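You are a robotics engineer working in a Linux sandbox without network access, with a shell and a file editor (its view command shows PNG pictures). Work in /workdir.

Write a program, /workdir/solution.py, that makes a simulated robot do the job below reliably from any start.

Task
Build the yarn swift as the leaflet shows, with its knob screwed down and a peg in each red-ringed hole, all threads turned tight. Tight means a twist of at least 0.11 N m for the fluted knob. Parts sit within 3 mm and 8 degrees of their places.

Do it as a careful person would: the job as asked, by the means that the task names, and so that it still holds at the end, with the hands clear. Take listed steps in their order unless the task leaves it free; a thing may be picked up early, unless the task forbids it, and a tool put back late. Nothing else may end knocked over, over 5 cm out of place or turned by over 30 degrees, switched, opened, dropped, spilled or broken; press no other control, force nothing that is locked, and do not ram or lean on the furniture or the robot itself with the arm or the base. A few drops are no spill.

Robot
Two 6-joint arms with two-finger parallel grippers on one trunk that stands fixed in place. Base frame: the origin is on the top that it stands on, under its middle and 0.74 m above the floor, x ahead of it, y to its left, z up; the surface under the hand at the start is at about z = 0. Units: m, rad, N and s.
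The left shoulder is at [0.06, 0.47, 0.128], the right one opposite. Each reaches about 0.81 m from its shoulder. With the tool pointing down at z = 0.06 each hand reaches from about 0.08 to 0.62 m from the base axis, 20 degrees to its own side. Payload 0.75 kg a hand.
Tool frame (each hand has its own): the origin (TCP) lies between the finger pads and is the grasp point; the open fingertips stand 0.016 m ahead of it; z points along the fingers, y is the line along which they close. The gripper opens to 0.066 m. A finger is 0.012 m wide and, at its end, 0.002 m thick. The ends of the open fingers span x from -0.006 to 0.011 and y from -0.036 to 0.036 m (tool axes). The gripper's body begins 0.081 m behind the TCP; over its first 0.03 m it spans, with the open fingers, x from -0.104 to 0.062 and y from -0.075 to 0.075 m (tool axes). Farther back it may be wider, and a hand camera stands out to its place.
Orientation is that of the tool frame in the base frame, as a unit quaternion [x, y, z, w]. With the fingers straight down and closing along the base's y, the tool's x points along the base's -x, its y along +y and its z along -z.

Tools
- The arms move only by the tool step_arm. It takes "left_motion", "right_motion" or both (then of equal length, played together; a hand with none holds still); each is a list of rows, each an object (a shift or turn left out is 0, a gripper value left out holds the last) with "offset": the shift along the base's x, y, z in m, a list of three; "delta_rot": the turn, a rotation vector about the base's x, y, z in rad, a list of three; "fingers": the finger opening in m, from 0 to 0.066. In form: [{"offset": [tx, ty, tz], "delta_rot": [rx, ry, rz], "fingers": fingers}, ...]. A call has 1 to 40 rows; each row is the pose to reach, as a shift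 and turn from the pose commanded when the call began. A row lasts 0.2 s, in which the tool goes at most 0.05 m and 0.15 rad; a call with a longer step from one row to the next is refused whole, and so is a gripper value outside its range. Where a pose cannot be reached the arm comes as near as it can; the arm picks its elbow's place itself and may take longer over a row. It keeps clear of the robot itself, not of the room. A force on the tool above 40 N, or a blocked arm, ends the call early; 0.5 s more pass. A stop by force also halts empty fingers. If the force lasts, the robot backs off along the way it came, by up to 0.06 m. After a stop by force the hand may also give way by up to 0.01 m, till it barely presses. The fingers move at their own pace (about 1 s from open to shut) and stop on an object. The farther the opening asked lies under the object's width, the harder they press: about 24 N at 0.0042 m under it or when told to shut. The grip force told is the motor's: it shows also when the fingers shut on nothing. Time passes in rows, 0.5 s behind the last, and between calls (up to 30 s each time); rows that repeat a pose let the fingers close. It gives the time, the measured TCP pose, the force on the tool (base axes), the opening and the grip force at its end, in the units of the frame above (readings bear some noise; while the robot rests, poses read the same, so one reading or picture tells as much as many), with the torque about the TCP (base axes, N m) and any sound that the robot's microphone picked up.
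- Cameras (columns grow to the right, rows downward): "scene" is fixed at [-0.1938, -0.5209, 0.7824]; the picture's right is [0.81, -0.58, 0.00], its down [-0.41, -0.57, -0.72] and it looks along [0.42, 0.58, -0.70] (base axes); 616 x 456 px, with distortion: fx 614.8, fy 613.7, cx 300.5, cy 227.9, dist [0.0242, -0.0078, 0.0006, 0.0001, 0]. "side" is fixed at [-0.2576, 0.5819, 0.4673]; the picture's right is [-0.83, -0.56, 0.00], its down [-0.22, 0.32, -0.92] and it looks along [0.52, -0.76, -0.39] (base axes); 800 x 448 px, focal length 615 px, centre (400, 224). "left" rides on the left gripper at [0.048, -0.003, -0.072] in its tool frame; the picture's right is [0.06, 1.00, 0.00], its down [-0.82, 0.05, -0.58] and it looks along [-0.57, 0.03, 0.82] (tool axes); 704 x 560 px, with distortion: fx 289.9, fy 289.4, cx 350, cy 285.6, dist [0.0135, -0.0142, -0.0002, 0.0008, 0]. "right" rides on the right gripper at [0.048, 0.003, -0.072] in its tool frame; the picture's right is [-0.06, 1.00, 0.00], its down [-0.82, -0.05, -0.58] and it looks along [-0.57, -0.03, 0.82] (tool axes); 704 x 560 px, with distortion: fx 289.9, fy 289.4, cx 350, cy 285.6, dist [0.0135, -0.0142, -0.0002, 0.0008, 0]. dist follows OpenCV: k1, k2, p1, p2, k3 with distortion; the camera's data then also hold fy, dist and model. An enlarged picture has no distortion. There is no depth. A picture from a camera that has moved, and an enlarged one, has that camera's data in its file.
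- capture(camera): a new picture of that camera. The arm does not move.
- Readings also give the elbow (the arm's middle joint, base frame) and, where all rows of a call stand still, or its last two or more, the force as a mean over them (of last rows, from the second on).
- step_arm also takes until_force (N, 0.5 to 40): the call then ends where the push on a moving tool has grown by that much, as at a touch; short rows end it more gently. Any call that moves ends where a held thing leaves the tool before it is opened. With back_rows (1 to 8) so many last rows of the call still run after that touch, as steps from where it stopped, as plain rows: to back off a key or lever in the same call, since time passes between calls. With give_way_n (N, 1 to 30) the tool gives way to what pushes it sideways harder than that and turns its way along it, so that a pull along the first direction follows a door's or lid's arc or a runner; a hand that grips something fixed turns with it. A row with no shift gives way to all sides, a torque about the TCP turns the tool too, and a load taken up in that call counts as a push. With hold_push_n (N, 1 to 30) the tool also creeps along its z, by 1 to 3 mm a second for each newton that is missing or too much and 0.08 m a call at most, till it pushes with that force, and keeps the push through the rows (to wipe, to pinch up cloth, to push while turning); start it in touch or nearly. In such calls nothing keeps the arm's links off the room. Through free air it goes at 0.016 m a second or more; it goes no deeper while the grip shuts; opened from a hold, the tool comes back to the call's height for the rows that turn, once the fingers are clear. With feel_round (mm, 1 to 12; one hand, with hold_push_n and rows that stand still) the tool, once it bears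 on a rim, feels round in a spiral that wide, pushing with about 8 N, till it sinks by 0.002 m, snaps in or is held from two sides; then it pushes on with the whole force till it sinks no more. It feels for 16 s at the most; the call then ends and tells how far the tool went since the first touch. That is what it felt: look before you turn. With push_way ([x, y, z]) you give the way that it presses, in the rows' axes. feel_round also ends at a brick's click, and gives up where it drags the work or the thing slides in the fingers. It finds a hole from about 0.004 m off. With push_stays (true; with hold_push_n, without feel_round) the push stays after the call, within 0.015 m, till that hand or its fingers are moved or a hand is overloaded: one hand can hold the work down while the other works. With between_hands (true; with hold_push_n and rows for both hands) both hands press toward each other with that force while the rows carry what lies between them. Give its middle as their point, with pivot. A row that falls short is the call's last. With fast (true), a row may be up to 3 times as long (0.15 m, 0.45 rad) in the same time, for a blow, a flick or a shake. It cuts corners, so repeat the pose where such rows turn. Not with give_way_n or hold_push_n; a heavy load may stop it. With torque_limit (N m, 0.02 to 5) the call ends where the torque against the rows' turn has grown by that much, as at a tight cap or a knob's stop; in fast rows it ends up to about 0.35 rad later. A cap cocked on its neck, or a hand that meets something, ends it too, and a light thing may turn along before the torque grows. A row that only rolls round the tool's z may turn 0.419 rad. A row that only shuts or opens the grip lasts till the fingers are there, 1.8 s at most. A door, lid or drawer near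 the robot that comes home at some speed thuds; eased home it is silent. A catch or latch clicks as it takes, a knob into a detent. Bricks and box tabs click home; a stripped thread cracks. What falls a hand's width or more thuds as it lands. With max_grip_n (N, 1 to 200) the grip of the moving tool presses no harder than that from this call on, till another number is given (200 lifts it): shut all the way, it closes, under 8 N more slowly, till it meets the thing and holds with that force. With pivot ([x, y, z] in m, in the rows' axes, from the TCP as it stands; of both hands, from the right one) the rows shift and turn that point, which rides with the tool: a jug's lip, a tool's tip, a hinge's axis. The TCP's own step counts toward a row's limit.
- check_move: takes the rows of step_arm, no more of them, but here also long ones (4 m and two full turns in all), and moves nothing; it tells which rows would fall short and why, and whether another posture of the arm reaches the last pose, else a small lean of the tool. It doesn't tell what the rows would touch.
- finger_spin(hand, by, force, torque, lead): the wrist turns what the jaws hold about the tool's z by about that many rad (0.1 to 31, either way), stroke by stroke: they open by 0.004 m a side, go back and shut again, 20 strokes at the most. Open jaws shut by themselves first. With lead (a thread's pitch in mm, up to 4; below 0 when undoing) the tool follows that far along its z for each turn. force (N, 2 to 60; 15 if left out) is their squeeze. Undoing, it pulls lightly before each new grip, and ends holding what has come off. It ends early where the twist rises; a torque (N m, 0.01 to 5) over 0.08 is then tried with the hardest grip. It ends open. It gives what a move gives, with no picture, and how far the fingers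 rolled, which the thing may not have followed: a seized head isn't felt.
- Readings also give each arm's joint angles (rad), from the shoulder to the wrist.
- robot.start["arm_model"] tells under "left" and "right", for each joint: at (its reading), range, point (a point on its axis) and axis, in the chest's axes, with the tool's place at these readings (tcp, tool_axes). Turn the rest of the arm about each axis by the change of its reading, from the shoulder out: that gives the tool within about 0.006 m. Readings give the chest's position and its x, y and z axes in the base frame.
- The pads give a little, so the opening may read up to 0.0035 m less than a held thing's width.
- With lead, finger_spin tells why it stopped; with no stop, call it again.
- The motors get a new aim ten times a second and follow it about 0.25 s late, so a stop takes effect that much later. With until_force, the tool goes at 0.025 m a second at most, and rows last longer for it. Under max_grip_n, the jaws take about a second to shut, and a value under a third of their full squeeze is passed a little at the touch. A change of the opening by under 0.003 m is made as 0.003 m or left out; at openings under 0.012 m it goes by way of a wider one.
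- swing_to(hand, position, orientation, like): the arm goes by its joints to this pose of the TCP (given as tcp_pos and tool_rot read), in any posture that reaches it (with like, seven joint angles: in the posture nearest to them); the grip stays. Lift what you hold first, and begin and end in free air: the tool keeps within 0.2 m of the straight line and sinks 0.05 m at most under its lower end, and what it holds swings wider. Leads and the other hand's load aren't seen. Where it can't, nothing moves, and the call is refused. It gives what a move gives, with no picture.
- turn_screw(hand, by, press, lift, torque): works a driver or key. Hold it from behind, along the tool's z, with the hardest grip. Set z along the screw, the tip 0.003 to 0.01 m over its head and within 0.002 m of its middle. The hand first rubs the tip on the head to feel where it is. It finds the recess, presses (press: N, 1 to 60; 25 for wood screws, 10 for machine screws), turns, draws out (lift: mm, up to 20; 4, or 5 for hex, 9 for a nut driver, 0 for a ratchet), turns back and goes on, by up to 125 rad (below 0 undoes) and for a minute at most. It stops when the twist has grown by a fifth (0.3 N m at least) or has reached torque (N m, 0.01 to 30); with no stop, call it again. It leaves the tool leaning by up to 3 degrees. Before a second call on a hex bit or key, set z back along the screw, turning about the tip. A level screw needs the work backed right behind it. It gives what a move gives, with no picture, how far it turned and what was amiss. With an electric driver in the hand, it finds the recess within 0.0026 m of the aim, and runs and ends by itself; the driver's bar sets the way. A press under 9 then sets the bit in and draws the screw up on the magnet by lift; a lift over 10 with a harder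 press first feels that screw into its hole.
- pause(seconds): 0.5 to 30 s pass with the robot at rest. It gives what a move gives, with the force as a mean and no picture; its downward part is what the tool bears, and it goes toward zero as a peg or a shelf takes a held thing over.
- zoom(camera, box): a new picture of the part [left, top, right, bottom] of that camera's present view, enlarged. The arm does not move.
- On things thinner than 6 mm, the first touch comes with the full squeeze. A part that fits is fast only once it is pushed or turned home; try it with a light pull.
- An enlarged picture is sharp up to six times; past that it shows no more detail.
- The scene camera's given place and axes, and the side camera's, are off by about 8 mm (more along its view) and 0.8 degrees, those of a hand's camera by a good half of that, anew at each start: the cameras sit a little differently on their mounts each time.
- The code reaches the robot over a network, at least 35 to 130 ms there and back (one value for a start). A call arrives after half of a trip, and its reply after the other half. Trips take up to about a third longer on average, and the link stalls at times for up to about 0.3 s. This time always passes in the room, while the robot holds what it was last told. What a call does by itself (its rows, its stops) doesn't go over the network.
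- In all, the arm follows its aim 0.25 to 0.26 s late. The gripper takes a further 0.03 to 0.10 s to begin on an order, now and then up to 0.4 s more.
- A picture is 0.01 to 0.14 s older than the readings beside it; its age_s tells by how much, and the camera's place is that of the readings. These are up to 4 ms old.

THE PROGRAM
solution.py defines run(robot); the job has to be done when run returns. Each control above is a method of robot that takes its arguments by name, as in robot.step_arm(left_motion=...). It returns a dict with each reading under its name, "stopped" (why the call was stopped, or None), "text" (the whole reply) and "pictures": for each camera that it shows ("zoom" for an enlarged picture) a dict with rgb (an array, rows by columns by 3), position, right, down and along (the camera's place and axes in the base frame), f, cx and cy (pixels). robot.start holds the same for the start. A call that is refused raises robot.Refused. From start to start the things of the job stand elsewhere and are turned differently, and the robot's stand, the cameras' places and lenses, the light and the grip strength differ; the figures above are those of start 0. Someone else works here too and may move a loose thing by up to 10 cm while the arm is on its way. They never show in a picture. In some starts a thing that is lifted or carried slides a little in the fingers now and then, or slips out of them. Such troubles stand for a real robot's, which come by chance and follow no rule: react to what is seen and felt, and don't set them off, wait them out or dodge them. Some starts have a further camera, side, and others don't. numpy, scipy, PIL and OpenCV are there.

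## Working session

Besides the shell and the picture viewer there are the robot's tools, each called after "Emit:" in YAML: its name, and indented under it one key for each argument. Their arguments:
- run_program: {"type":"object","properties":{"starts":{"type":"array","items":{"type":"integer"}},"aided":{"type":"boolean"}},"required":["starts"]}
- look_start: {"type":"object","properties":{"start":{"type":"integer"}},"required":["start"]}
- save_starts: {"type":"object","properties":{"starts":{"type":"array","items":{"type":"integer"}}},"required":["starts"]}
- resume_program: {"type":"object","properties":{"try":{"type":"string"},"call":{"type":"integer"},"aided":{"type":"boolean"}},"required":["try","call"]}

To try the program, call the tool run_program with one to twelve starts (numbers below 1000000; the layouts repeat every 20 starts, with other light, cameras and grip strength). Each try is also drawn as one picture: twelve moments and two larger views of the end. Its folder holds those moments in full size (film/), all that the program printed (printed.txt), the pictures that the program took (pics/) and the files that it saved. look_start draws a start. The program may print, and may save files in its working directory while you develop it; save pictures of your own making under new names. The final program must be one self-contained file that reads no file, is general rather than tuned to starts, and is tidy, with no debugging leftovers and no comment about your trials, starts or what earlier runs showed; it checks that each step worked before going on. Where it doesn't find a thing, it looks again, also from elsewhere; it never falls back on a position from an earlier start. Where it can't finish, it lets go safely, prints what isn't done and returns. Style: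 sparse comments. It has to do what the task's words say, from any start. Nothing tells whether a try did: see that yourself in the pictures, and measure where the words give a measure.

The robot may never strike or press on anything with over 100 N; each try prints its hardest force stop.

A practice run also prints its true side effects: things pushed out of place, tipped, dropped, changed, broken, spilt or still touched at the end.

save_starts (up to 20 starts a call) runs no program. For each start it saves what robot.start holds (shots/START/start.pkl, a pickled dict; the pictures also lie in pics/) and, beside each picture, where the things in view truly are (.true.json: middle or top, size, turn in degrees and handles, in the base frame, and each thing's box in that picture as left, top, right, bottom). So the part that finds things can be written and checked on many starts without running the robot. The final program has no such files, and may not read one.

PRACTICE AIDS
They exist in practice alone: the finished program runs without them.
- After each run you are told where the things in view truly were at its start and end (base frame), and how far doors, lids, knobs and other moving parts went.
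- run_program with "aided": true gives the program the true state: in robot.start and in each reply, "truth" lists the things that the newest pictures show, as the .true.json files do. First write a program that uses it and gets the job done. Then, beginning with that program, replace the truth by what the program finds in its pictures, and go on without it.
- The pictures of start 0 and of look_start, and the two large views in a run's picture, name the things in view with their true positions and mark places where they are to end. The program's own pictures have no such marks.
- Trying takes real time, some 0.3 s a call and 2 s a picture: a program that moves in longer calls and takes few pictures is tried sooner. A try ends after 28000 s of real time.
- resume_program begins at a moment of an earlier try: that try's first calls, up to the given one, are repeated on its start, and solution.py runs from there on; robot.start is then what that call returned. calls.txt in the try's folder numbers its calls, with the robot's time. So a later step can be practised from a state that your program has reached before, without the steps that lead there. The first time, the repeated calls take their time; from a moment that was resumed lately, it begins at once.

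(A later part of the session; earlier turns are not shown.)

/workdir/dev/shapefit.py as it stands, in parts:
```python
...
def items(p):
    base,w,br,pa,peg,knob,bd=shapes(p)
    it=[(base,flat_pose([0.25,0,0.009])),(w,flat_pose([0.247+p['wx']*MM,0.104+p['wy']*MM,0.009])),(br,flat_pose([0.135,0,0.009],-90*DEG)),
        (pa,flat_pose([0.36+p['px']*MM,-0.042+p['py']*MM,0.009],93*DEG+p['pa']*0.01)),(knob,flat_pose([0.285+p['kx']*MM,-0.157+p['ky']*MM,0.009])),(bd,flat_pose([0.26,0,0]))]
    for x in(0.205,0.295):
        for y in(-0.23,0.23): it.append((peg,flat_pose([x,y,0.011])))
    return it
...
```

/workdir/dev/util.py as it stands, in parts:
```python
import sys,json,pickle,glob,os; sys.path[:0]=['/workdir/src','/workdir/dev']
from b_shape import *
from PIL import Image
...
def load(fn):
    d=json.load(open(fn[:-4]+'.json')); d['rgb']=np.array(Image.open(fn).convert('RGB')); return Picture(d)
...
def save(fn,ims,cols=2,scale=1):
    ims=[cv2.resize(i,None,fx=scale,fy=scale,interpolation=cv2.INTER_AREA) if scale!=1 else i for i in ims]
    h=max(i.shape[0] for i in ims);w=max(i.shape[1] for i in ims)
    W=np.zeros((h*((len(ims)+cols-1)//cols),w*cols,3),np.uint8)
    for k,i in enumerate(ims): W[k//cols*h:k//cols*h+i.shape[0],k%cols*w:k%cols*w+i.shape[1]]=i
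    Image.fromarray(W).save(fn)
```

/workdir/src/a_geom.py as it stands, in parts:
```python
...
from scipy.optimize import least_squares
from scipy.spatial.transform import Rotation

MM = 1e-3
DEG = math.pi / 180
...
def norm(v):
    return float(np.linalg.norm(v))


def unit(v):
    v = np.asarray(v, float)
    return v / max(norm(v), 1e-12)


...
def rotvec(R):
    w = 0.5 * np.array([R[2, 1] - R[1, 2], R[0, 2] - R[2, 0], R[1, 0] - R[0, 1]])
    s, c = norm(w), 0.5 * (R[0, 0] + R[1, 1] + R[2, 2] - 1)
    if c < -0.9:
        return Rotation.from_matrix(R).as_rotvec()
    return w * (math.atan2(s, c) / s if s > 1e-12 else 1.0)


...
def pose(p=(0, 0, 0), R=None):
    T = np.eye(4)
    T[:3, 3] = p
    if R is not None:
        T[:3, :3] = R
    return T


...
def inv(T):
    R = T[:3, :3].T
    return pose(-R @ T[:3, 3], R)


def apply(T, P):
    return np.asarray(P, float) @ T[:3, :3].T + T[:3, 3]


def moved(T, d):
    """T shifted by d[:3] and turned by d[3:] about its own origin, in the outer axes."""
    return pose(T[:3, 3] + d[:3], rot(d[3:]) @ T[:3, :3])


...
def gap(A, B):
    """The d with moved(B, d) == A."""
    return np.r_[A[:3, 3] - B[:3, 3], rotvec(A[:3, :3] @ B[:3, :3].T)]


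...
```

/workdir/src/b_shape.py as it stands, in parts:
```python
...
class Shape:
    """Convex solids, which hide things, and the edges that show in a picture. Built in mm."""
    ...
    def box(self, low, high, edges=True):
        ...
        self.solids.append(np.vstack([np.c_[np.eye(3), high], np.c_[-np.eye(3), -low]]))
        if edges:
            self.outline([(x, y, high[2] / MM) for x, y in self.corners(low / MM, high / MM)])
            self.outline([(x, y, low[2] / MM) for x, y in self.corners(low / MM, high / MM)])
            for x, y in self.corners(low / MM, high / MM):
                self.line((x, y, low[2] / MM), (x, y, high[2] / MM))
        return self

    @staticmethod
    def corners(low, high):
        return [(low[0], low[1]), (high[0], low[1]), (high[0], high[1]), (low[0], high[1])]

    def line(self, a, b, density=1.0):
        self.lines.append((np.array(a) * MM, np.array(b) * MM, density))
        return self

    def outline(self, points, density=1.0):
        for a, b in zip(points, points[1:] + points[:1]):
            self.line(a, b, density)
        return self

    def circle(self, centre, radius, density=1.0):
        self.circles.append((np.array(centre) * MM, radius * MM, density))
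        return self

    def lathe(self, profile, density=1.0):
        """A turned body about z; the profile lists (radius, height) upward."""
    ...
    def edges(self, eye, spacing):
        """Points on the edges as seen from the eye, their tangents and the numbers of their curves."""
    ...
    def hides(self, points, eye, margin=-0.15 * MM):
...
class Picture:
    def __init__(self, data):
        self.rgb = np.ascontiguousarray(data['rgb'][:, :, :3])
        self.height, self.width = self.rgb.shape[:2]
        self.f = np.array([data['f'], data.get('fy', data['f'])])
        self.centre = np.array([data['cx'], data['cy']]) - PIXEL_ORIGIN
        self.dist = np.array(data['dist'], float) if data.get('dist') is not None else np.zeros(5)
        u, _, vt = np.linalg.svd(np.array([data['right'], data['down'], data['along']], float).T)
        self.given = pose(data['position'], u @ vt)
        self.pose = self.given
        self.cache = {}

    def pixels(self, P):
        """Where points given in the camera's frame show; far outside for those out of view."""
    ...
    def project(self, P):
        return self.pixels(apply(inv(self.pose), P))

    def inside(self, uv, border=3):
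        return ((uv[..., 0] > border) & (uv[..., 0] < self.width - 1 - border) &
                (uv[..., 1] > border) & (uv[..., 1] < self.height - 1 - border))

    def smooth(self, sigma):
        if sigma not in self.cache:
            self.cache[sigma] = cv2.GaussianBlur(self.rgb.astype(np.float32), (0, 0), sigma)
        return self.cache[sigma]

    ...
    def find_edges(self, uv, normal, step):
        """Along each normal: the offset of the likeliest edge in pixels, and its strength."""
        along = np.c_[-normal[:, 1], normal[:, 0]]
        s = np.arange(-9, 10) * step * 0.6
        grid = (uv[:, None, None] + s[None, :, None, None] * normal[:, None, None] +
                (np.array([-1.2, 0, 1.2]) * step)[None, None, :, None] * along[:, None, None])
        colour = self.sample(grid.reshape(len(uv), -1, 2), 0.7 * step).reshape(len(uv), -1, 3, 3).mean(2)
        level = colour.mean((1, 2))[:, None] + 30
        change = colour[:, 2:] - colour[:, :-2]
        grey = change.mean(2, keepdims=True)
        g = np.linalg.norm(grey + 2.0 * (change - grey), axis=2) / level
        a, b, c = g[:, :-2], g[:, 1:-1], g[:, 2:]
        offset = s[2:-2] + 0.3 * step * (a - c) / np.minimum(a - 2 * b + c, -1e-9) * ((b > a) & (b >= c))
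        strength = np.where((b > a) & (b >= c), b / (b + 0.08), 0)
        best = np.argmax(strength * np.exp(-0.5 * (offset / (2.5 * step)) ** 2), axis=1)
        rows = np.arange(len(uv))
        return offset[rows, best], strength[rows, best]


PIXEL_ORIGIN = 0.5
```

View /tmp/m1.png

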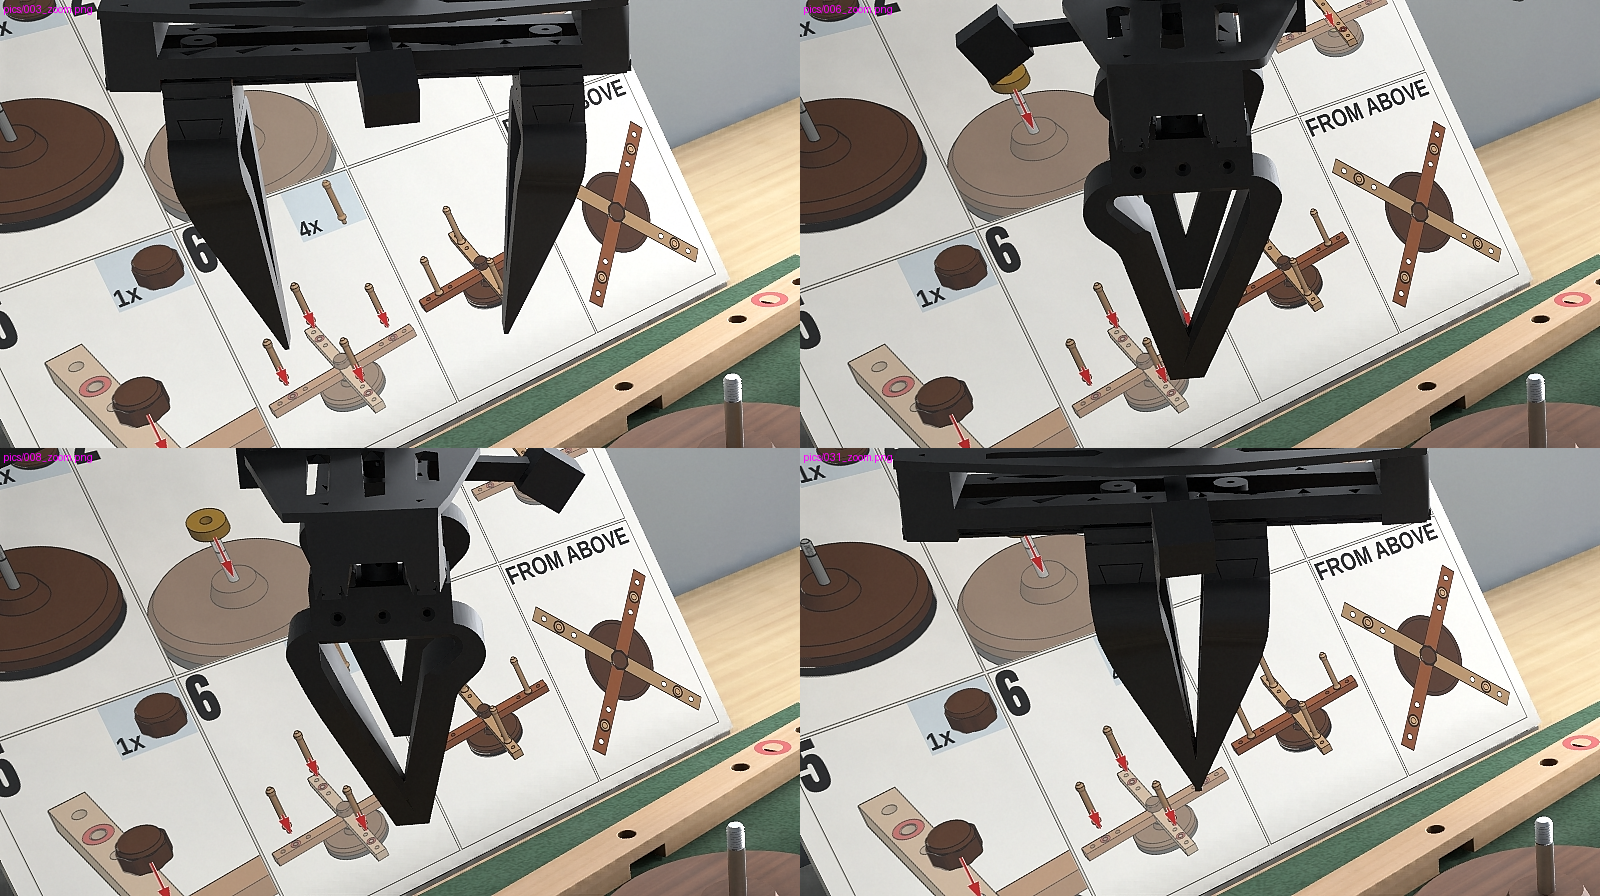

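View /tmp/m2.png

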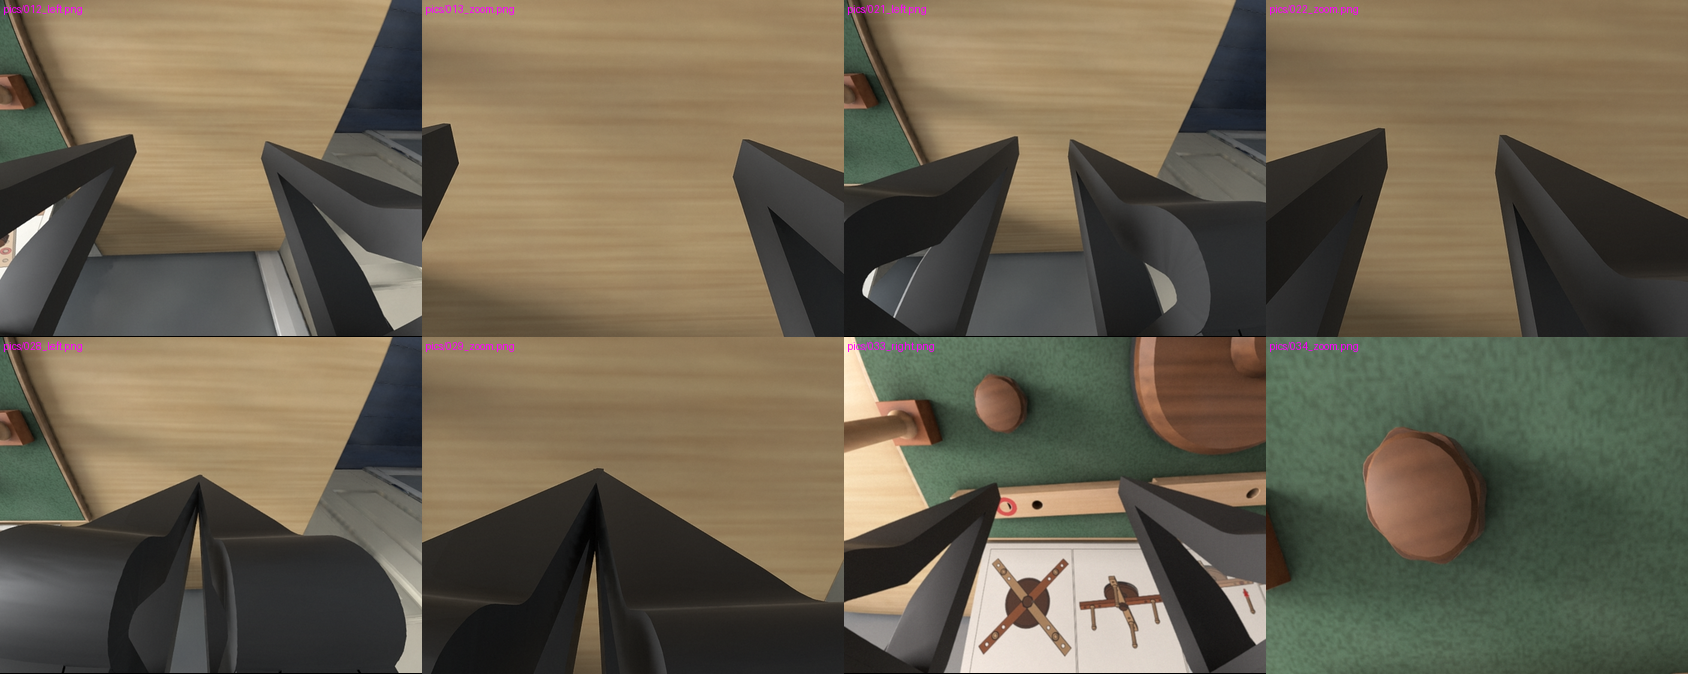

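```bash
cd /workdir; cat >> dev/util.py <<'E'
def rd(r,h): return pose(r[h+'_tcp_pos'],Rotation.from_quat(r[h+'_tool_rot']).as_matrix())
def runpics(run):
    """[(log index, Picture, last readings)]"""
    L=pickle.load(open(run+'/log.pkl','rb'))
    fs=[f for f in sorted(glob.glob(run+'/pics/*.png'),key=lambda f:int(os.path.basename(f).split('_')[0])) if not os.path.basename(f).startswith('000')]
    out=[];last=L[0][2]
    for i,(name,k,r) in enumerate(L):
        if 'left_tcp_pos' in r: last=r
        if i and r['pictures']: out.append((i,fs[len(out)],k,last))
    return out
def mount(h):
    s=1 if h=='left' else -1
    u,_,vt=np.linalg.svd(np.array([[0.06*s,1,0],[-0.82,0.05*s,-0.58],[-0.57,0.03*s,0.82]]).T)
    return pose([0.048,-0.003*s,-0.072],u@vt)
E
cat > dev/fingerfit.py <<'E'
from util import *
# mean mount from all readings
M={}
for h in('left','right'):
    D=[]
    for s in range(20):
        d=pickle.load(open(f'shots/{s}/start.pkl','rb'))
        D.append(gap(inv(rd(d,h))@Picture(d['pictures'][h]).given,mount(h)))
    D=np.array(D); print(h,D.mean(0),D.std(0)); M[h]=moved(mount(h),D.mean(0)); print(M[h],rotvec(M[h][:3,:3]))
pickle.dump(M,open('dev/mount.pkl','wb'))
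rp=runpics('runs/006_start0')
pics=[(load(f),r['left_gripper_width']) for i,f,k,r in rp if k['camera']=='left']
names='ax t y0 c1 c2 b1 b2 a1 a2'.split()
def finger(x):
    ax,t,y0,c1,c2,b1,b2,a1,a2=x
    A,B,C=np.array([ax,y0,16]),np.array([-ax,y0,16]),np.array([ax,y0+t,16])
    return [(A,B),(C,C+[c1,c2,-40]),(B,B+[b1,b2,-40]),(A,A+[a1,a2,-40])]
def pts(x,w):
    P=[];T=[]
    for s in(-1,1):
        for (a,b),n in zip(finger(x),(16,40,40,20)):
            for u in np.linspace(0.05,0.95,n):
                P.append(((a+(b-a)*u)*MM+[0,w/2,0])*[1,s,1]);T.append(unit(b-a)*[1,s,1])
    return np.array(P),np.array(T)
x=np.array([5,1,0,22,15,-10,4,22,4.]);cam=np.zeros(6)
def f(d):
    I=inv(moved(M['left'],d[:6])); r=[]
    for (pic,w),us in ((pics[1],[(47,207),(60,272),(535,232),(518,295)]),(pics[7],[(198,214),(202,280),(390,226),(383,290)])):
        P=[[d[6]*sx,sy*w/2,0.016] for sy in(-1,1) for sx in(1,-1)]
        r.append((pic.pixels(apply(I,P))-us).ravel())
    return np.concatenate(r+[d[3:6]*1e3])
s=least_squares(f,np.r_[cam,0.005]); print(s.x,s.fun); cam=s.x[:6]; x[0]=s.x[6]*1000
# directions of the long edges from two openings
def g(v):
    xx=x.copy(); xx[3:7]=v; I=inv(moved(M['left'],cam)); r=[]
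    for (pic,w),e,sg,u in ((pics[0],1,-1,(0,297)),(pics[0],1,1,(703,332)),(pics[7],1,-1,(0,327)),(pics[7],1,1,(703,366)),(pics[0],2,-1,(88,559)),(pics[0],2,1,(510,559)),(pics[7],2,-1,(120,560)),(pics[7],2,1,(428,560))):
        a,b=[pic.pixels(apply(I,(p*MM+[0,w/2,0])*[1,sg,1])) for p in finger(xx)[e]]
        t=unit(b-a); r.append(t[0]*(u[1]-a[1])-t[1]*(u[0]-a[0]))
    return r
s=least_squares(g,x[3:7]); print(s.x,s.fun); x[3:7]=s.x; x[7]=x[3];x[8]=x[6]
for step in (3,3,2,2,1.5,1,1,1):
    Js=[];R=[];Wt=[]
    for pic,w in pics[:10]:
        pic.pose=moved(M['left'],cam); P,T=pts(x,w); uv=pic.project(P); ok=pic.inside(uv)
        t=pic.project(P+1e-5*T)-uv; n=np.c_[-t[:,1],t[:,0]]; n/=np.linalg.norm(n,axis=1)[:,None]
        off,st=pic.find_edges(uv,n,step)
        J=[((pic.project(pts(x+1e-4*e,w)[0])-uv)*n).sum(1)/1e-4 for e in np.eye(len(x))]+[((pic.pixels(apply(inv(moved(pic.pose,1e-6*e)),P))-uv)*n).sum(1)/1e-6 for e in np.eye(6)]
        Js.append(np.array(J).T);R.append(off);Wt.append(st*ok)
    J,r,w0=np.vstack(Js),np.concatenate(R),np.concatenate(Wt)
    pr=np.r_[np.ones(len(x))*0.1,[1e2]*3,[1e4]*3]; d=np.zeros(J.shape[1])
    for _ in range(5):
        w=w0**2/(1+((r-J@d)/(0.8*step))**2)**2; H=J.T@(J*w[:,None])+np.diag(pr); d=np.linalg.solve(H,J.T@(w*r)-pr*np.r_[0*x,cam])
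    x+=d[:len(x)];cam=cam+d[len(x):]
    print(step,np.sqrt((w*r*r).sum()/w.sum()),w.sum(),x,cam)
ims=[]
for pic,w in [pics[i] for i in(0,1,6,7)]:
    im=pic.rgb.copy(); pic.pose=moved(M['left'],cam)
    for u in pic.project(pts(x,w)[0]): cv2.circle(im,(int(round(u[0])),int(round(u[1]))),1,(0,255,255),-1)
    ims.append(im)
save('/tmp/m1.png',ims,4,0.6)
# across starts
for h in('left','right'):
  D=[]
  for s in range(20):
    d=pickle.load(open(f'shots/{s}/start.pkl','rb')); pic=Picture(d['pictures'][h]); P,T=pts(x,d[h+'_gripper_width']); c=np.zeros(6)
    for step in (6,6,6,4,4,3,2,1.5,1,1,1):
        pic.pose=moved(M[h],c); uv=pic.project(P); ok=pic.inside(uv)
        t=pic.project(P+1e-5*T)-uv; n=np.c_[-t[:,1],t[:,0]]; n/=np.linalg.norm(n,axis=1)[:,None]
        r,st=pic.find_edges(uv,n,step)
        J=np.array([((pic.pixels(apply(inv(moved(pic.pose,1e-6*e)),P))-uv)*n).sum(1)/1e-6 for e in np.eye(6)]).T
        pr=step**2/np.array([.003]*3+[.005]*3)**2; dd=np.zeros(6)
        for _ in range(5):
            w=(st*ok)**2/(1+((r-J@dd)/(1.0*step))**2)**2; dd=np.linalg.solve(J.T@(J*w[:,None])+np.diag(pr),J.T@(w*r)-pr*c)
        c=c+dd
    D.append(np.r_[c*1000,w.sum()])
  D=np.array(D); print(h,np.round(D,1)); print('median',np.median(D,0),D.std(0))
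E
python3 dev/fingerfit.py
```

```text
left [-0.0008  0.0004  0.0004 -0.0012 -0.0012 -0.0009] [0.001  0.0009 0.0002 0.0011 0.0015 0.0014]
[[ 0.0599 -0.8166 -0.574   0.0472]
 [ 0.9982  0.0495  0.0338 -0.0026]
 [ 0.0008 -0.575   0.8181 -0.0716]
 [ 0.      0.      0.      1.    ]] [-0.4896 -0.4622  1.4592]
right [-0.0005 -0.0003  0.0005  0.0025 -0.0011  0.0011] [0.0006 0.0004 0.0002 0.0009 0.0012 0.0015]
[[-0.0601 -0.8167 -0.574   0.0475]
 [ 0.9982 -0.0489 -0.035   0.0027]
 [ 0.0005 -0.575   0.8181 -0.0715]
 [ 0.      0.      0.      1.    ]] [-0.4685 -0.4984  1.5746]
[-0.0059  0.0053  0.0074 -0.0003  0.      0.0004  0.005 ] [ 0.0814 -0.8347  0.7484  0.2502  0.2057  1.2456  0.4642  1.0797 -0.4721  0.5118 -0.3347 -0.4134  0.0839 -0.8055 -0.7711 -1.0129 -0.3187  0.0132  0.3952]
[ -0.3985  33.5734 -19.1062   5.2186] [ -6.5477 -17.0877 -40.9707 -17.1384   5.9347   7.8787  -1.6684  -3.164 ]
3 4.1370589469684145 1279.396786333817 [  5.43    -0.3632  -0.1394   9.8652  15.6591 -14.0127   3.9397  -1.7568   5.1656] [-0.0066  0.0047  0.0075 -0.0078  0.0019  0.0006]
3 2.7734791544121458 1400.3784739785465 [  5.1685   0.8703  -0.1438   8.2229  18.7479 -14.0846   4.0504  -0.8898   5.4875] [-0.0056  0.0047  0.0079 -0.0071 -0.007   0.0004]
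2 0.5887392947726229 1361.333336217613 [  5.0991   1.1346  -0.1491   8.0936  18.3416 -14.1975   4.0683  -0.5152   5.3611] [-0.0057  0.0047  0.0078 -0.0074 -0.0051  0.0001]
2 0.24744380460311355 1369.1228643983468 [  5.1079   1.0825  -0.1485   8.0535  18.4179 -14.2118   4.0682  -0.4233   5.2537] [-0.0057  0.0047  0.0078 -0.0074 -0.0048  0.0002]
1.5 0.22837739774861637 1317.3186170060785 [  5.1161   1.0274  -0.1515   8.0297  18.4687 -14.2155   4.0699  -0.2227   5.1213] [-0.0058  0.0047  0.0078 -0.0074 -0.0046  0.0001]
1 0.20624644268947137 1202.829152680645 [  5.0988   1.0847  -0.1589   8.0694  18.3065 -14.2436   4.0739  -0.3506   5.2293] [-0.0058  0.0047  0.0077 -0.0074 -0.0038  0.0002]
1 0.2025318743155775 1205.8408802710746 [  5.0957   1.0957  -0.1592   8.0748  18.2841 -14.2506   4.0746  -0.4135   5.2772] [-0.0058  0.0047  0.0077 -0.0074 -0.0037  0.0002]
1 0.20263914780265913 1205.5922065782288 [  5.0959   1.0954  -0.1593   8.075   18.2845 -14.2506   4.0749  -0.4392   5.2995] [-0.0058  0.0047  0.0077 -0.0074 -0.0037  0.0002]
left [[  0.3   1.   -1.2  -2.1   1.    0.7  38.8]
 [ -2.1  -0.6   2.7  -6.1  -7.1   2.4  63.1]
 [ -4.5   1.1   7.3   6.7  -4.5 -11.9  82.9]
 [ -2.9  -2.9   0.9  -3.6  -0.6   2.2  59.9]
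 [ -0.7  -0.2   7.4   9.8   4.3 -23.3  76.5]
 [ -1.2  -0.1  -0.9   3.5  -6.   -2.2  55.2]
 [  2.9   0.6   1.1  -5.3   0.3   2.2  80.5]
 [ -0.5  -0.5  -6.   -1.1  -3.8  -0.1  64.2]
 [  0.3   0.7  -1.7  -3.3  -1.8   1.1  59.8]
 [ -1.6  -2.5  -1.4  -1.   -7.7   3.5  89.1]
 [ -2.1  -0.2  -1.2   1.5  -1.5   0.4  31.2]
 [ -1.1   2.4  -3.7  -4.1  -2.9   0.9  42.4]
 [  1.4  -0.5  -3.3   0.7   0.2   0.2  37.5]
 [ -2.4   2.8  -6.4   1.2  -3.2  -3.1  55. ]
 [  0.4   0.1   3.6  -7.9  -1.2   7.4 127.5]
 [ -1.5  -0.8  -0.9  -2.6 -12.7  -2.5 107.2]
 [  2.   -0.8  -1.7  -6.   -7.1   0.3 128.4]
 [ -1.3   1.3   1.1  -0.2  -7.6   1.  132.2]
 [ -2.1  -1.5  -0.3  -9.3  -5.    6.7 115. ]
 [ -6.6   1.3   3.3  -2.4  -3.8   0.2 135. ]]
median [-1.2478 -0.1164 -0.8836 -2.2408 -3.5267  0.5583 70.352 ] [ 2.0945  1.4002  3.5766  4.5696  3.7711  6.4362 33.3833]
right [[ -1.5  -1.6   4.1   8.2  -7.   -0.5 126.3]
 [ -1.9  -2.3  -1.4   1.8  -1.5  -0.5  32.9]
 [ -3.9   3.5  -0.9  -0.4  -2.1   8.8 119.4]
 [ -0.3  -2.    3.6  -0.3  -6.9   4.6 128.2]
 [ -3.5  -4.4  -2.5   0.8  -4.1   5.9 125.2]
 [ -0.8  -2.6  -3.1   2.9  -0.4  -1.1  46.5]
 [ -0.7  -2.5  -2.9   6.8  -6.7  -4.3 145.6]
 [ -1.6  -0.6  -3.3   5.6  -6.4   2.5 128.8]
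 [ -2.4  -0.8   1.7   3.4  -8.   -0.5 133.6]
 [ -1.5   0.2   3.   -3.5   0.6   0.5  78.5]
 [ -1.9  -0.2  -1.4   2.3  -5.4  -1.4  71.3]
 [  3.5   0.7   0.4  -2.5  -7.3   9.8 124.9]
 [ -5.    1.7  -3.8  -0.2   0.5  -2.4  69.5]
 [ -5.5   1.    0.7   0.8  -7.8  -3.5 111.8]
 [ -5.7   4.    4.7  -3.4  -1.9   0.3  59.8]
 [ -6.    0.7   8.8   5.3  -4.2  -6.  128.1]
 [ -3.7   0.6   7.7   1.3  -1.1  -0.1  38.2]
 [  0.3  -2.7  -2.    2.7  -2.5  -0.6  66.9]
 [ -4.6   4.4   0.3  -2.3   2.9   5.1 128.9]
 [ -0.5  -0.5  -1.4   3.1  -2.3  -1.4  29.2]]
median [ -1.8865  -0.3757  -0.2757   1.5475  -3.2592  -0.5087 115.6315] [ 2.3297  2.2878  3.5705  3.1949  3.1572  4.0614 38.3929]
```

View /tmp/m1.png

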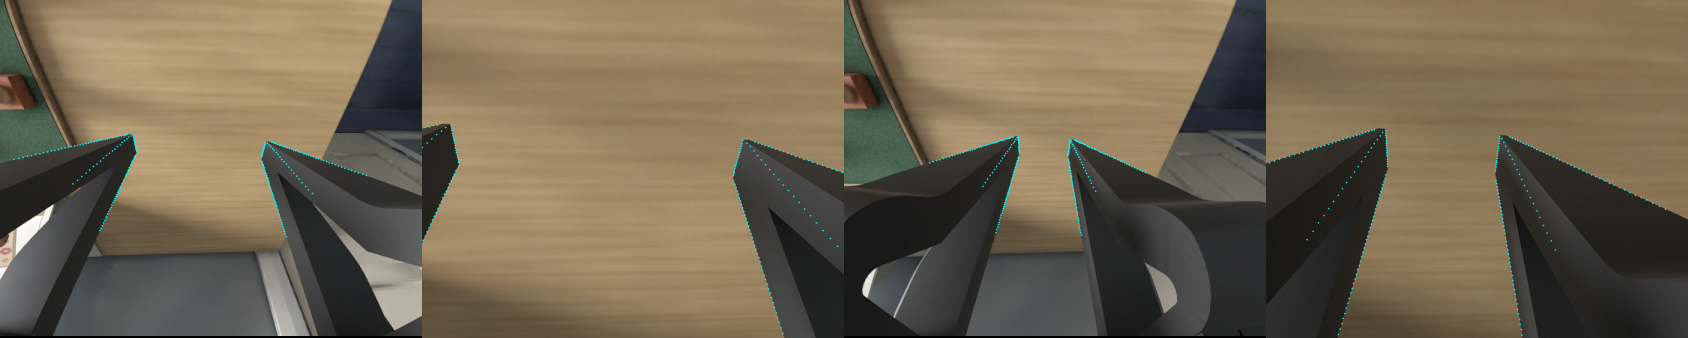

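```bash
cd /workdir; python3 - <<'E'
s=open('src/b_shape.py').read()
s=s.replace('''    @staticmethod
    def corners''','''    def hull(self, points):
        planes = ConvexHull(np.array(points) * MM).equations * [1, 1, 1, -1]
        self.solids.append(np.unique(planes.round(7), axis=0))
        return self

    @staticmethod
    def corners''')
s=s.replace('''        return offset[rows, best], strength[rows, best]


PIXEL_ORIGIN = 0.5
''','''        return offset[rows, best], strength[rows, best]

    def edge_maps(self, blur):
        """At half size, for eight directions: how near an edge of that direction lies."""
        if 'edges' not in self.cache:
            small = cv2.resize(self.smooth(0.8), None, fx=0.5, fy=0.5, interpolation=cv2.INTER_AREA)
            grey = small.mean(2, keepdims=True)
            level = cv2.blur(grey, (7, 7)) + 30
            small = grey + 2.0 * (small - grey)
            gx, gy = (cv2.Sobel(small, -1, *d, scale=0.25) for d in ((1, 0), (0, 1)))
            xx, yy, xy = (gx * gx).sum(2), (gy * gy).sum(2), (gx * gy).sum(2)
            size = np.sqrt(xx + yy) / level
            size = size ** 2 / (size ** 2 + 0.2 ** 2)
            double = np.arctan2(2 * xy, xx - yy)
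            self.cache['edges'] = [size * np.maximum(np.cos(double - k * math.pi / 4), 0) ** 3 for k in range(8)]
        if ('edges', blur) not in self.cache:
            reach = np.ones((2 * int(blur / 4) + 1,) * 2, np.uint8)
            maps = [cv2.GaussianBlur(cv2.dilate(m.astype(np.float32), reach), (0, 0), 0.3 + blur / 4)
                    for m in self.cache['edges']]
            maps = np.array([m - 0.6 * cv2.blur(m, (int(11 + 3 * blur),) * 2) for m in maps])
            maps[:, [0, -1]] = maps[:, :, [0, -1]] = 0.05
            self.cache['edges', blur] = maps
        return self.cache['edges', blur]
''').replace("- PIXEL_ORIGIN","- 0.5")
open('src/b_shape.py','w').write(s)
s=open('src/a_geom.py').read()
s=s.replace("from scipy.spatial.transform","from scipy.spatial import ConvexHull\nfrom scipy.spatial.transform")
open('src/a_geom.py','w').write(s)
E
cat > src/c_parts.py <<'E'
from b_shape import *

# ---------------------------------------------------------------- the kit (origins at the middle of the underside)

FELT_Z = 9 * MM
HUB_TOP, SPINDLE_TOP = 34 * MM, 70 * MM
WASHER_HEIGHT, BAR_HEIGHT, KNOB_HEIGHT, STUB, PEG_HEIGHT = 8 * MM, 16 * MM, 21 * MM, 14 * MM, 104 * MM
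RING_AT = 125 * MM
HOLDERS = np.array([(x, y, 11) for y in (230, -230) for x in (-55, 35)]) * MM


def base_shape():
    shape = Shape().lathe([(70, 0), (70, 18), (64, 24), (22, 24), (17, 34)])
    shape.lathe([(4, 34), (4, 69), (3, 70)], 2)
    for r, z, density in ((70, 10, 0.5), (70, 18, 1), (64, 24, 1), (22, 24, 1), (17, 34, 1), (3, 70, 2)):
        shape.circle((0, 0, z), r, density)
    return shape


def washer_shape():
    shape = Shape().lathe([(15, 0), (15, 8)])
    return shape.circle((0, 0, 8), 15).circle((0, 0, 0), 15, 0.5).circle((0, 0, 8), 4.5, 2)


def bar_shape(notch_up):
    notch = 13.5
    plain, cut = (0, 16) if notch_up else (16, 0)
    shape = Shape().box((-175, -13, 0), (-notch, 13, 16), False).box((notch, -13, 0), (175, 13, 16), False)
    shape.box((-20, -13, min(plain, 8)), (20, 13, max(plain, 8)), False)
    side = [(-175, plain), (175, plain), (175, cut), (notch, cut), (notch, 8), (-notch, 8), (-notch, cut), (-175, cut)]
    for (x0, z0), (x1, z1) in zip(side, side[1:] + side[:1]):
        for y in (-13, 13):
            shape.line((x0, y, z0), (x1, y, z1), 0.5 if abs(x1 - x0) > 50 else 1.5)
        shape.line((x0, -13, z0), (x0, 13, z0), 1.5)
    shape.circle((0, 0, 8 if notch_up else 16), 4.7, 2)
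    for end in (-1, 1):
        for x, r in ((95, 5.0), (155, 5.0), (125, 10.3), (125, 5.3)):
            shape.circle((end * x, 0, 16), r, 1.5)
    return shape


def knob_shape():
    shape = Shape().lathe([(17, 0), (17, 18)], 0.5).lathe([(16.4, 18), (14.9, 21)])
    return shape.circle((0, 0, 21), 14.9, 1.5).circle((0, 0, 18), 16.4).circle((0, 0, 0), 17, 0.5)


def peg_shape():
    shape = Shape().lathe([(4.3, 0), (4.3, 14)])
    shape.lathe([(9.5, 14), (9.5, 17.5), (7, 21.5), (7, 89), (9, 94), (9, 99), (5, 104)])
    return shape.circle((0, 0, 104), 5).circle((0, 0, 14), 9.5, 0.5)


def board_shape():
    shape = Shape().box((-165, -260, 0), (165, 260, 8), False)
    shape.outline([(x, y, 9) for x, y in Shape.corners((-161.6, -256.6), (161.6, 256.6))], 0.5)
    for x, y, _ in HOLDERS / MM:
        shape.box((x - 15, y - 15, 9), (x + 15, y + 15, 25))
    return shape


def fingers_shape(opening):
    """In the tool's frame."""
    shape = Shape()
    for side in (-1, 1):
        at = lambda x, y, z: (x, side * (y + opening / 2 / MM - 0.15), z)
        shape.line(at(5.1, 0, 16), at(-5.1, 0, 16), 3)
        shape.line(at(5.1, 1.1, 16), at(13.2, 19.4, -24)).line(at(-5.1, 0, 16), at(-19.4, 4.1, -24))
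        shape.hull([at(*p) for p in ((5.1, 0, 16), (-5.1, 0, 16), (5.1, 1.1, 16), (-5.1, 1.1, 16), (13.2, 19.4, -24),
                                     (13.2, 4.1, -24), (-19.4, 4.1, -24), (-19.4, 19.4, -24))])
        shape.hull([at(x, y, z) for x, z in ((13, -22), (-20, -24), (26, -40), (-28, -42), (24, -56), (-24, -75))
                    for y in (4, 30)])
    return shape


BASE, WASHER, KNOB, PEG, BOARD = base_shape(), washer_shape(), knob_shape(), peg_shape(), board_shape()
BROWN, PALE = bar_shape(True), bar_shape(False)
E
cat > src/d_fit.py <<'E'
from c_parts import *


# ---------------------------------------------------------------- fitting shapes to pictures

def spread(shift, turn, axes=None, lever=(0, 0, 0)):
    """How far a pose may be off: mm and degrees along the given axes, turning about origin + lever."""
    R = np.eye(3) if axes is None else axes[:3, :3]
    S = np.zeros((6, 6))
    S[:3, :3] = R * (np.ones(3) * shift * MM)
    S[3:, 3:] = R * (np.ones(3) * turn * DEG)
    S[:3, 3:] = np.cross(lever, S[3:, 3:].T).T
    return S


class Item:
    """A shape in a fit. One that rides is fixed to the camera; one that is unseen only hides others."""

    def __init__(self, shape, T, loose=None, rides=False, unseen=False, parent=None):
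        self.shape, self.T, self.rides, self.unseen, self.parent = shape, T, rides, unseen, parent
        self.loose = np.zeros((6, 6)) if loose is None else loose
        self.support, self.seen, self.off = 0.0, 0, np.zeros(6)


class Fit:
    """Moves one camera and some items, each within its spread, onto the edges in that camera's pictures."""

    def __init__(self, pictures, items, camera_loose=None):
        self.pictures, self.items = pictures, items
        self.camera = pictures[0].pose
        self.camera_loose = np.zeros((6, 6)) if camera_loose is None else camera_loose
        self.state = np.zeros(6 + 6 * len(items))
        self.rng = np.random.default_rng(0)
        self.covariance = np.eye(len(self.state))

    def visible(self, picture, item, spacing):
        eye = apply(inv(item.T), self.camera[:3, 3])
        points, tangents, _ = item.shape.edges(eye, spacing * max(norm(eye), 0.08) / picture.f[0])
        points, tangents = apply(item.T, points), tangents @ item.T[:3, :3].T
        keep = picture.inside(picture.project(points))
        for other in self.items:
            if keep.any():
                back = inv(other.T)
                keep[keep] = ~other.shape.hides(apply(back, points[keep]), apply(back, self.camera[:3, 3]),
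                                                -0.15 * MM if other is item else 0.3 * MM)
        return points[keep], tangents[keep]

    def samples(self, picture, spacing, chosen=None):
        """Pixels, normals, item numbers and the pixels' derivatives by the state."""
        picture.pose = self.camera
        parts = []
        for k, item in enumerate(self.items):
            if item.unseen or (chosen is not None and item not in chosen):
                continue
            P, tangents = self.visible(picture, item, spacing)
            local = apply(inv(self.camera), P)
            by_point = np.zeros((len(P), 2, 3))
            by_point[:, [0, 1], [0, 1]] = 1
            by_point[:, :, 2] = -local[:, :2] / local[:, 2:]
            by_point = (by_point * picture.f[:, None] / local[:, 2, None, None]) @ self.camera[:3, :3].T
            about = lambda T: np.concatenate([by_point, np.cross((P - T[:3, 3])[:, None], by_point)], axis=2)
            J = np.zeros((len(P), 2, len(self.state)))
            for mover in (item, item.parent):
                if mover is not None:
                    i = 6 + 6 * self.items.index(mover)
                    J[:, :, i:i + 6] = about(mover.T) @ mover.loose
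            if not item.rides:
                J[:, :, :6] = -about(self.camera) @ self.camera_loose
            t = np.einsum('nij,nj->ni', by_point, tangents)
            normal = np.c_[-t[:, 1], t[:, 0]] / (np.linalg.norm(t, axis=1)[:, None] + 1e-9)
            parts.append((picture.pixels(local), normal, np.full(len(P), k), J))
        return [np.concatenate(column) for column in zip(*parts)]

    def advance(self, d):
        self.state += d
        camera = moved(self.camera, self.camera_loose @ d[:6])
        own = {item: moved(item.T, item.loose @ d[6 + 6 * k:12 + 6 * k]) @ inv(item.T)
               for k, item in enumerate(self.items)}
        for k, item in enumerate(self.items):
            item.T = own[item] @ item.T
            if item.parent is not None:
                item.T = own[item.parent] @ item.T
            if item.rides:
                item.T = camera @ inv(self.camera) @ item.T
            item.off = self.state[6 + 6 * k:12 + 6 * k]
        self.camera = camera
        for picture in self.pictures:
            picture.pose = camera

    def search(self, item=None, by=None, rounds=2):
        """Coarse search over one item's spread, or the camera's, judged by the edges of the items in by."""
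        by = by or ([item] if item else [i for i in self.items if not i.rides])
        first = 6 + 6 * self.items.index(item) if item else 0
        span = slice(first, first + 6)
        picture, limit = self.pictures[0], 60.0
        for _ in range(rounds):
            uv, normal, _, J = self.samples(picture, 5, by)
            if len(uv) < 10:
                return self
            pick = self.rng.permutation(len(uv))[:260]
            uv, normal, J = uv[pick], normal[pick], J[pick][:, :, span]
            way = np.round(np.arctan2(normal[:, 1], normal[:, 0]) * 8 / math.pi).astype(int) % 8
            stiffness = np.einsum('nia,nib->ab', J, J) / len(uv)
            reach = min(limit, math.sqrt(np.linalg.eigvalsh(stiffness)[-1]) + 1e-3)
            best, scale = np.zeros((1, 6)), (1e3 if limit == 60.0 else reach)
            for blur in [b for b in (16, 8, 4, 2) if b <= max(reach / 2, 2)] + [1]:
                root = np.linalg.cholesky(np.linalg.inv(np.eye(6) / 1.4 + stiffness / scale ** 2))
                count = 5000 if len(best) == 1 else 2000
                tries = np.vstack([best, best[np.arange(count) % len(best)] + self.rng.normal(size=(count, 6)) @ root.T])
                maps = picture.edge_maps(blur)
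                u, v = (np.clip((uv[:, i] + 0.5 + tries @ J[:, i].T) / 2, 0, maps.shape[2 - i] - 1).astype(np.int32)
                        for i in (0, 1))
                score = maps[way, v, u].mean(1) - 0.002 * ((tries + self.state[span]) ** 2).sum(1)
                best, scale = tries[np.argsort(-score)[:40]], 0.7 * blur
            d = np.zeros(len(self.state))
            d[span] = best[0]
            self.advance(d)
            limit = 8.0
        return self

    def refine(self, steps=(2.5, 1.6, 1, 1)):
        for step in steps:
            rows = []
            for picture in self.pictures:
                uv, normal, owner, J = self.samples(picture, 5)
                if len(uv):
                    rows.append((*picture.find_edges(uv, normal, step), owner, np.einsum('ni,nia->na', normal, J)))
            if not rows:
                return self
            offset, strength, owner, J = (np.concatenate(column) for column in zip(*rows))
            d = np.zeros(len(self.state))
            for _ in range(6):
                weight = strength ** 2 / (1 + ((offset - J @ d) / (0.9 * step)) ** 2) ** 2 / step ** 2
                information = J.T @ (J * weight[:, None]) + np.eye(len(d))
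                d = np.linalg.solve(information, J.T @ (weight * offset) - self.state)
            self.advance(d)
        self.covariance = np.linalg.inv(information)
        good = (strength > 0.4) & (np.abs(offset - J @ d) < 1.2 * step)
        for k, item in enumerate(self.items):
            item.seen = int(good[owner == k].sum())
            item.support = item.seen / max((owner == k).sum(), 1)
        return self

    def camera_covariance(self):
        return self.camera_loose @ self.covariance[:6, :6] @ self.camera_loose.T
E
python3 - <<'E'
s=open('/workdir/dev/util.py').read()
s=s.replace("from b_shape import *","from d_fit import *")
s+='''
def drawfit(fit,k=0,scale=1,px=6):
    pic=fit.pictures[k]
    im=cv2.resize(pic.rgb,None,fx=scale,fy=scale,interpolation=cv2.INTER_CUBIC)
    uv,n,own,J=fit.samples(pic,px)
    for u in uv: cv2.circle(im,tuple(int(round(16*((x+0.5)*scale-0.5))) for x in u),12,(0,255,255),-1,cv2.LINE_AA,4)
    return im
'''
open('/workdir/dev/util.py','w').write(s)
E
cat > dev/t_finger.py <<'E'
from util import *
import time
M=pickle.load(open('dev/mount.pkl','rb'))
for h in('left','right'):
  D=[];t0=time.time()
  for s in range(20):
    d=pickle.load(open(f'shots/{s}/start.pkl','rb')); pic=Picture(d['pictures'][h]); pic.pose=M[h]
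    it=Item(fingers_shape(d[h+'_gripper_width']),np.eye(4))
    f=Fit([pic],[it],spread(4,0.35)).search().refine()
    D.append(np.r_[gap(f.camera,M[h])*1000,it.support])
  D=np.array(D); print(h,np.round(D,1)); print('mean',np.mean(D,0),D.std(0),time.time()-t0)
E
python3 dev/t_finger.py
```

```text
left [[ -5.8   4.8   7.7  -6.6  -3.    1.6   1. ]
 [ -5.6  -3.2  10.7  -9.8  -6.9   1.    1. ]
 [ -5.4   2.5  10.3   6.4  -5.7  -4.2   1. ]
 [ -5.4  -4.    6.5  -2.4   0.    5.9   1. ]
 [  3.3   3.3  -2.   -1.2  -4.3  -3.7   1. ]
 [ -4.4   1.9   6.5   1.5  -8.8  -7.8   1. ]
 [  6.8  -2.1  -6.1  -8.8  -3.    1.6   1. ]
 [ -5.9  -4.1   7.6  -0.2  -5.8  -2.9   1. ]
 [  1.6   0.6   5.5  -5.   -2.6   0.3   1. ]
 [ -2.9  -3.7   2.9   3.5 -10.4  -3.5   1. ]
 [ -9.1   3.2   0.5   0.3  -4.   -8.    0.9]
 [ -8.   -1.2  -2.1  -6.4  -5.3   3.1   1. ]
 [ -7.   -4.8   0.    0.5   0.3  -2.9   1. ]
 [ -7.8  -0.4   1.9  -2.4   1.2   2.4   1. ]
 [  0.4   0.1   3.6  -7.9  -1.4   7.4   1. ]
 [ -1.6  -0.9  -1.   -3.3 -11.6  -2.6   1. ]
 [  2.   -0.9  -1.7  -6.6  -7.4   0.1   0.9]
 [ -1.3   1.3   1.   -0.2  -7.7   0.9   1. ]
 [ -2.1  -1.6  -0.3  -9.8  -4.4   6.4   1. ]
 [ -6.6   1.3   3.3  -2.5  -3.8   0.1   1. ]]
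mean [-3.2383 -0.39    2.7403 -3.0442 -4.7224 -0.2373  0.9841] [4.175  2.6862 4.42   4.394  3.3607 4.1378 0.0158] 3.5413320064544678
right [[ -1.4  -1.5   4.1   8.9  -7.6  -0.3   1. ]
 [ -7.6   1.4   5.   -2.1  -7.2   4.7   1. ]
 [ -3.9   3.5  -0.9   0.3  -2.    9.    1. ]
 [ -0.3  -2.    3.6  -0.2  -7.2   4.8   1. ]
 [ -3.4  -4.4  -2.5   1.5  -4.5   5.9   1. ]
 [ -4.2  -4.4  -3.4   6.7  -5.   -3.8   1. ]
 [ -0.7  -2.5  -2.9   7.1  -6.6  -4.2   1. ]
 [ -1.6  -0.6  -3.4   5.8  -5.8   2.6   1. ]
 [ -2.4  -0.8   1.7   3.9  -8.3  -0.3   1. ]
 [ -3.5  -0.6   7.2   1.4  -1.7   7.6   1. ]
 [ -3.1  -0.   -9.6   2.4  -7.6   0.5   1. ]
 [  3.5   0.7   0.4  -2.3  -7.3  10.1   1. ]
 [ -8.5  -1.2   5.3   2.5  -1.1  -1.2   1. ]
 [ -5.4   1.    0.7   0.8  -8.1  -3.6   1. ]
 [ -6.3   4.9   1.6  -1.4  -2.2   9.9   1. ]
 [ -6.    0.8   8.8   5.9  -4.5  -5.7   1. ]
 [ -6.2   1.8   5.3   1.   -4.3   1.3   0.9]
 [ -1.1  -2.4 -11.3   4.9  -2.4   1.6   1. ]
 [ -4.5   4.4   0.3  -2.1   2.7   5.4   1. ]
 [ -8.2   3.    1.4   5.   -4.   -8.8   1. ]]
mean [-3.7403  0.0662  0.5791  2.4945 -4.7428  1.7719  0.9861] [2.9294 2.5626 5.0068 3.2857 2.8324 5.2436 0.015 ] 1.5614373683929443
```

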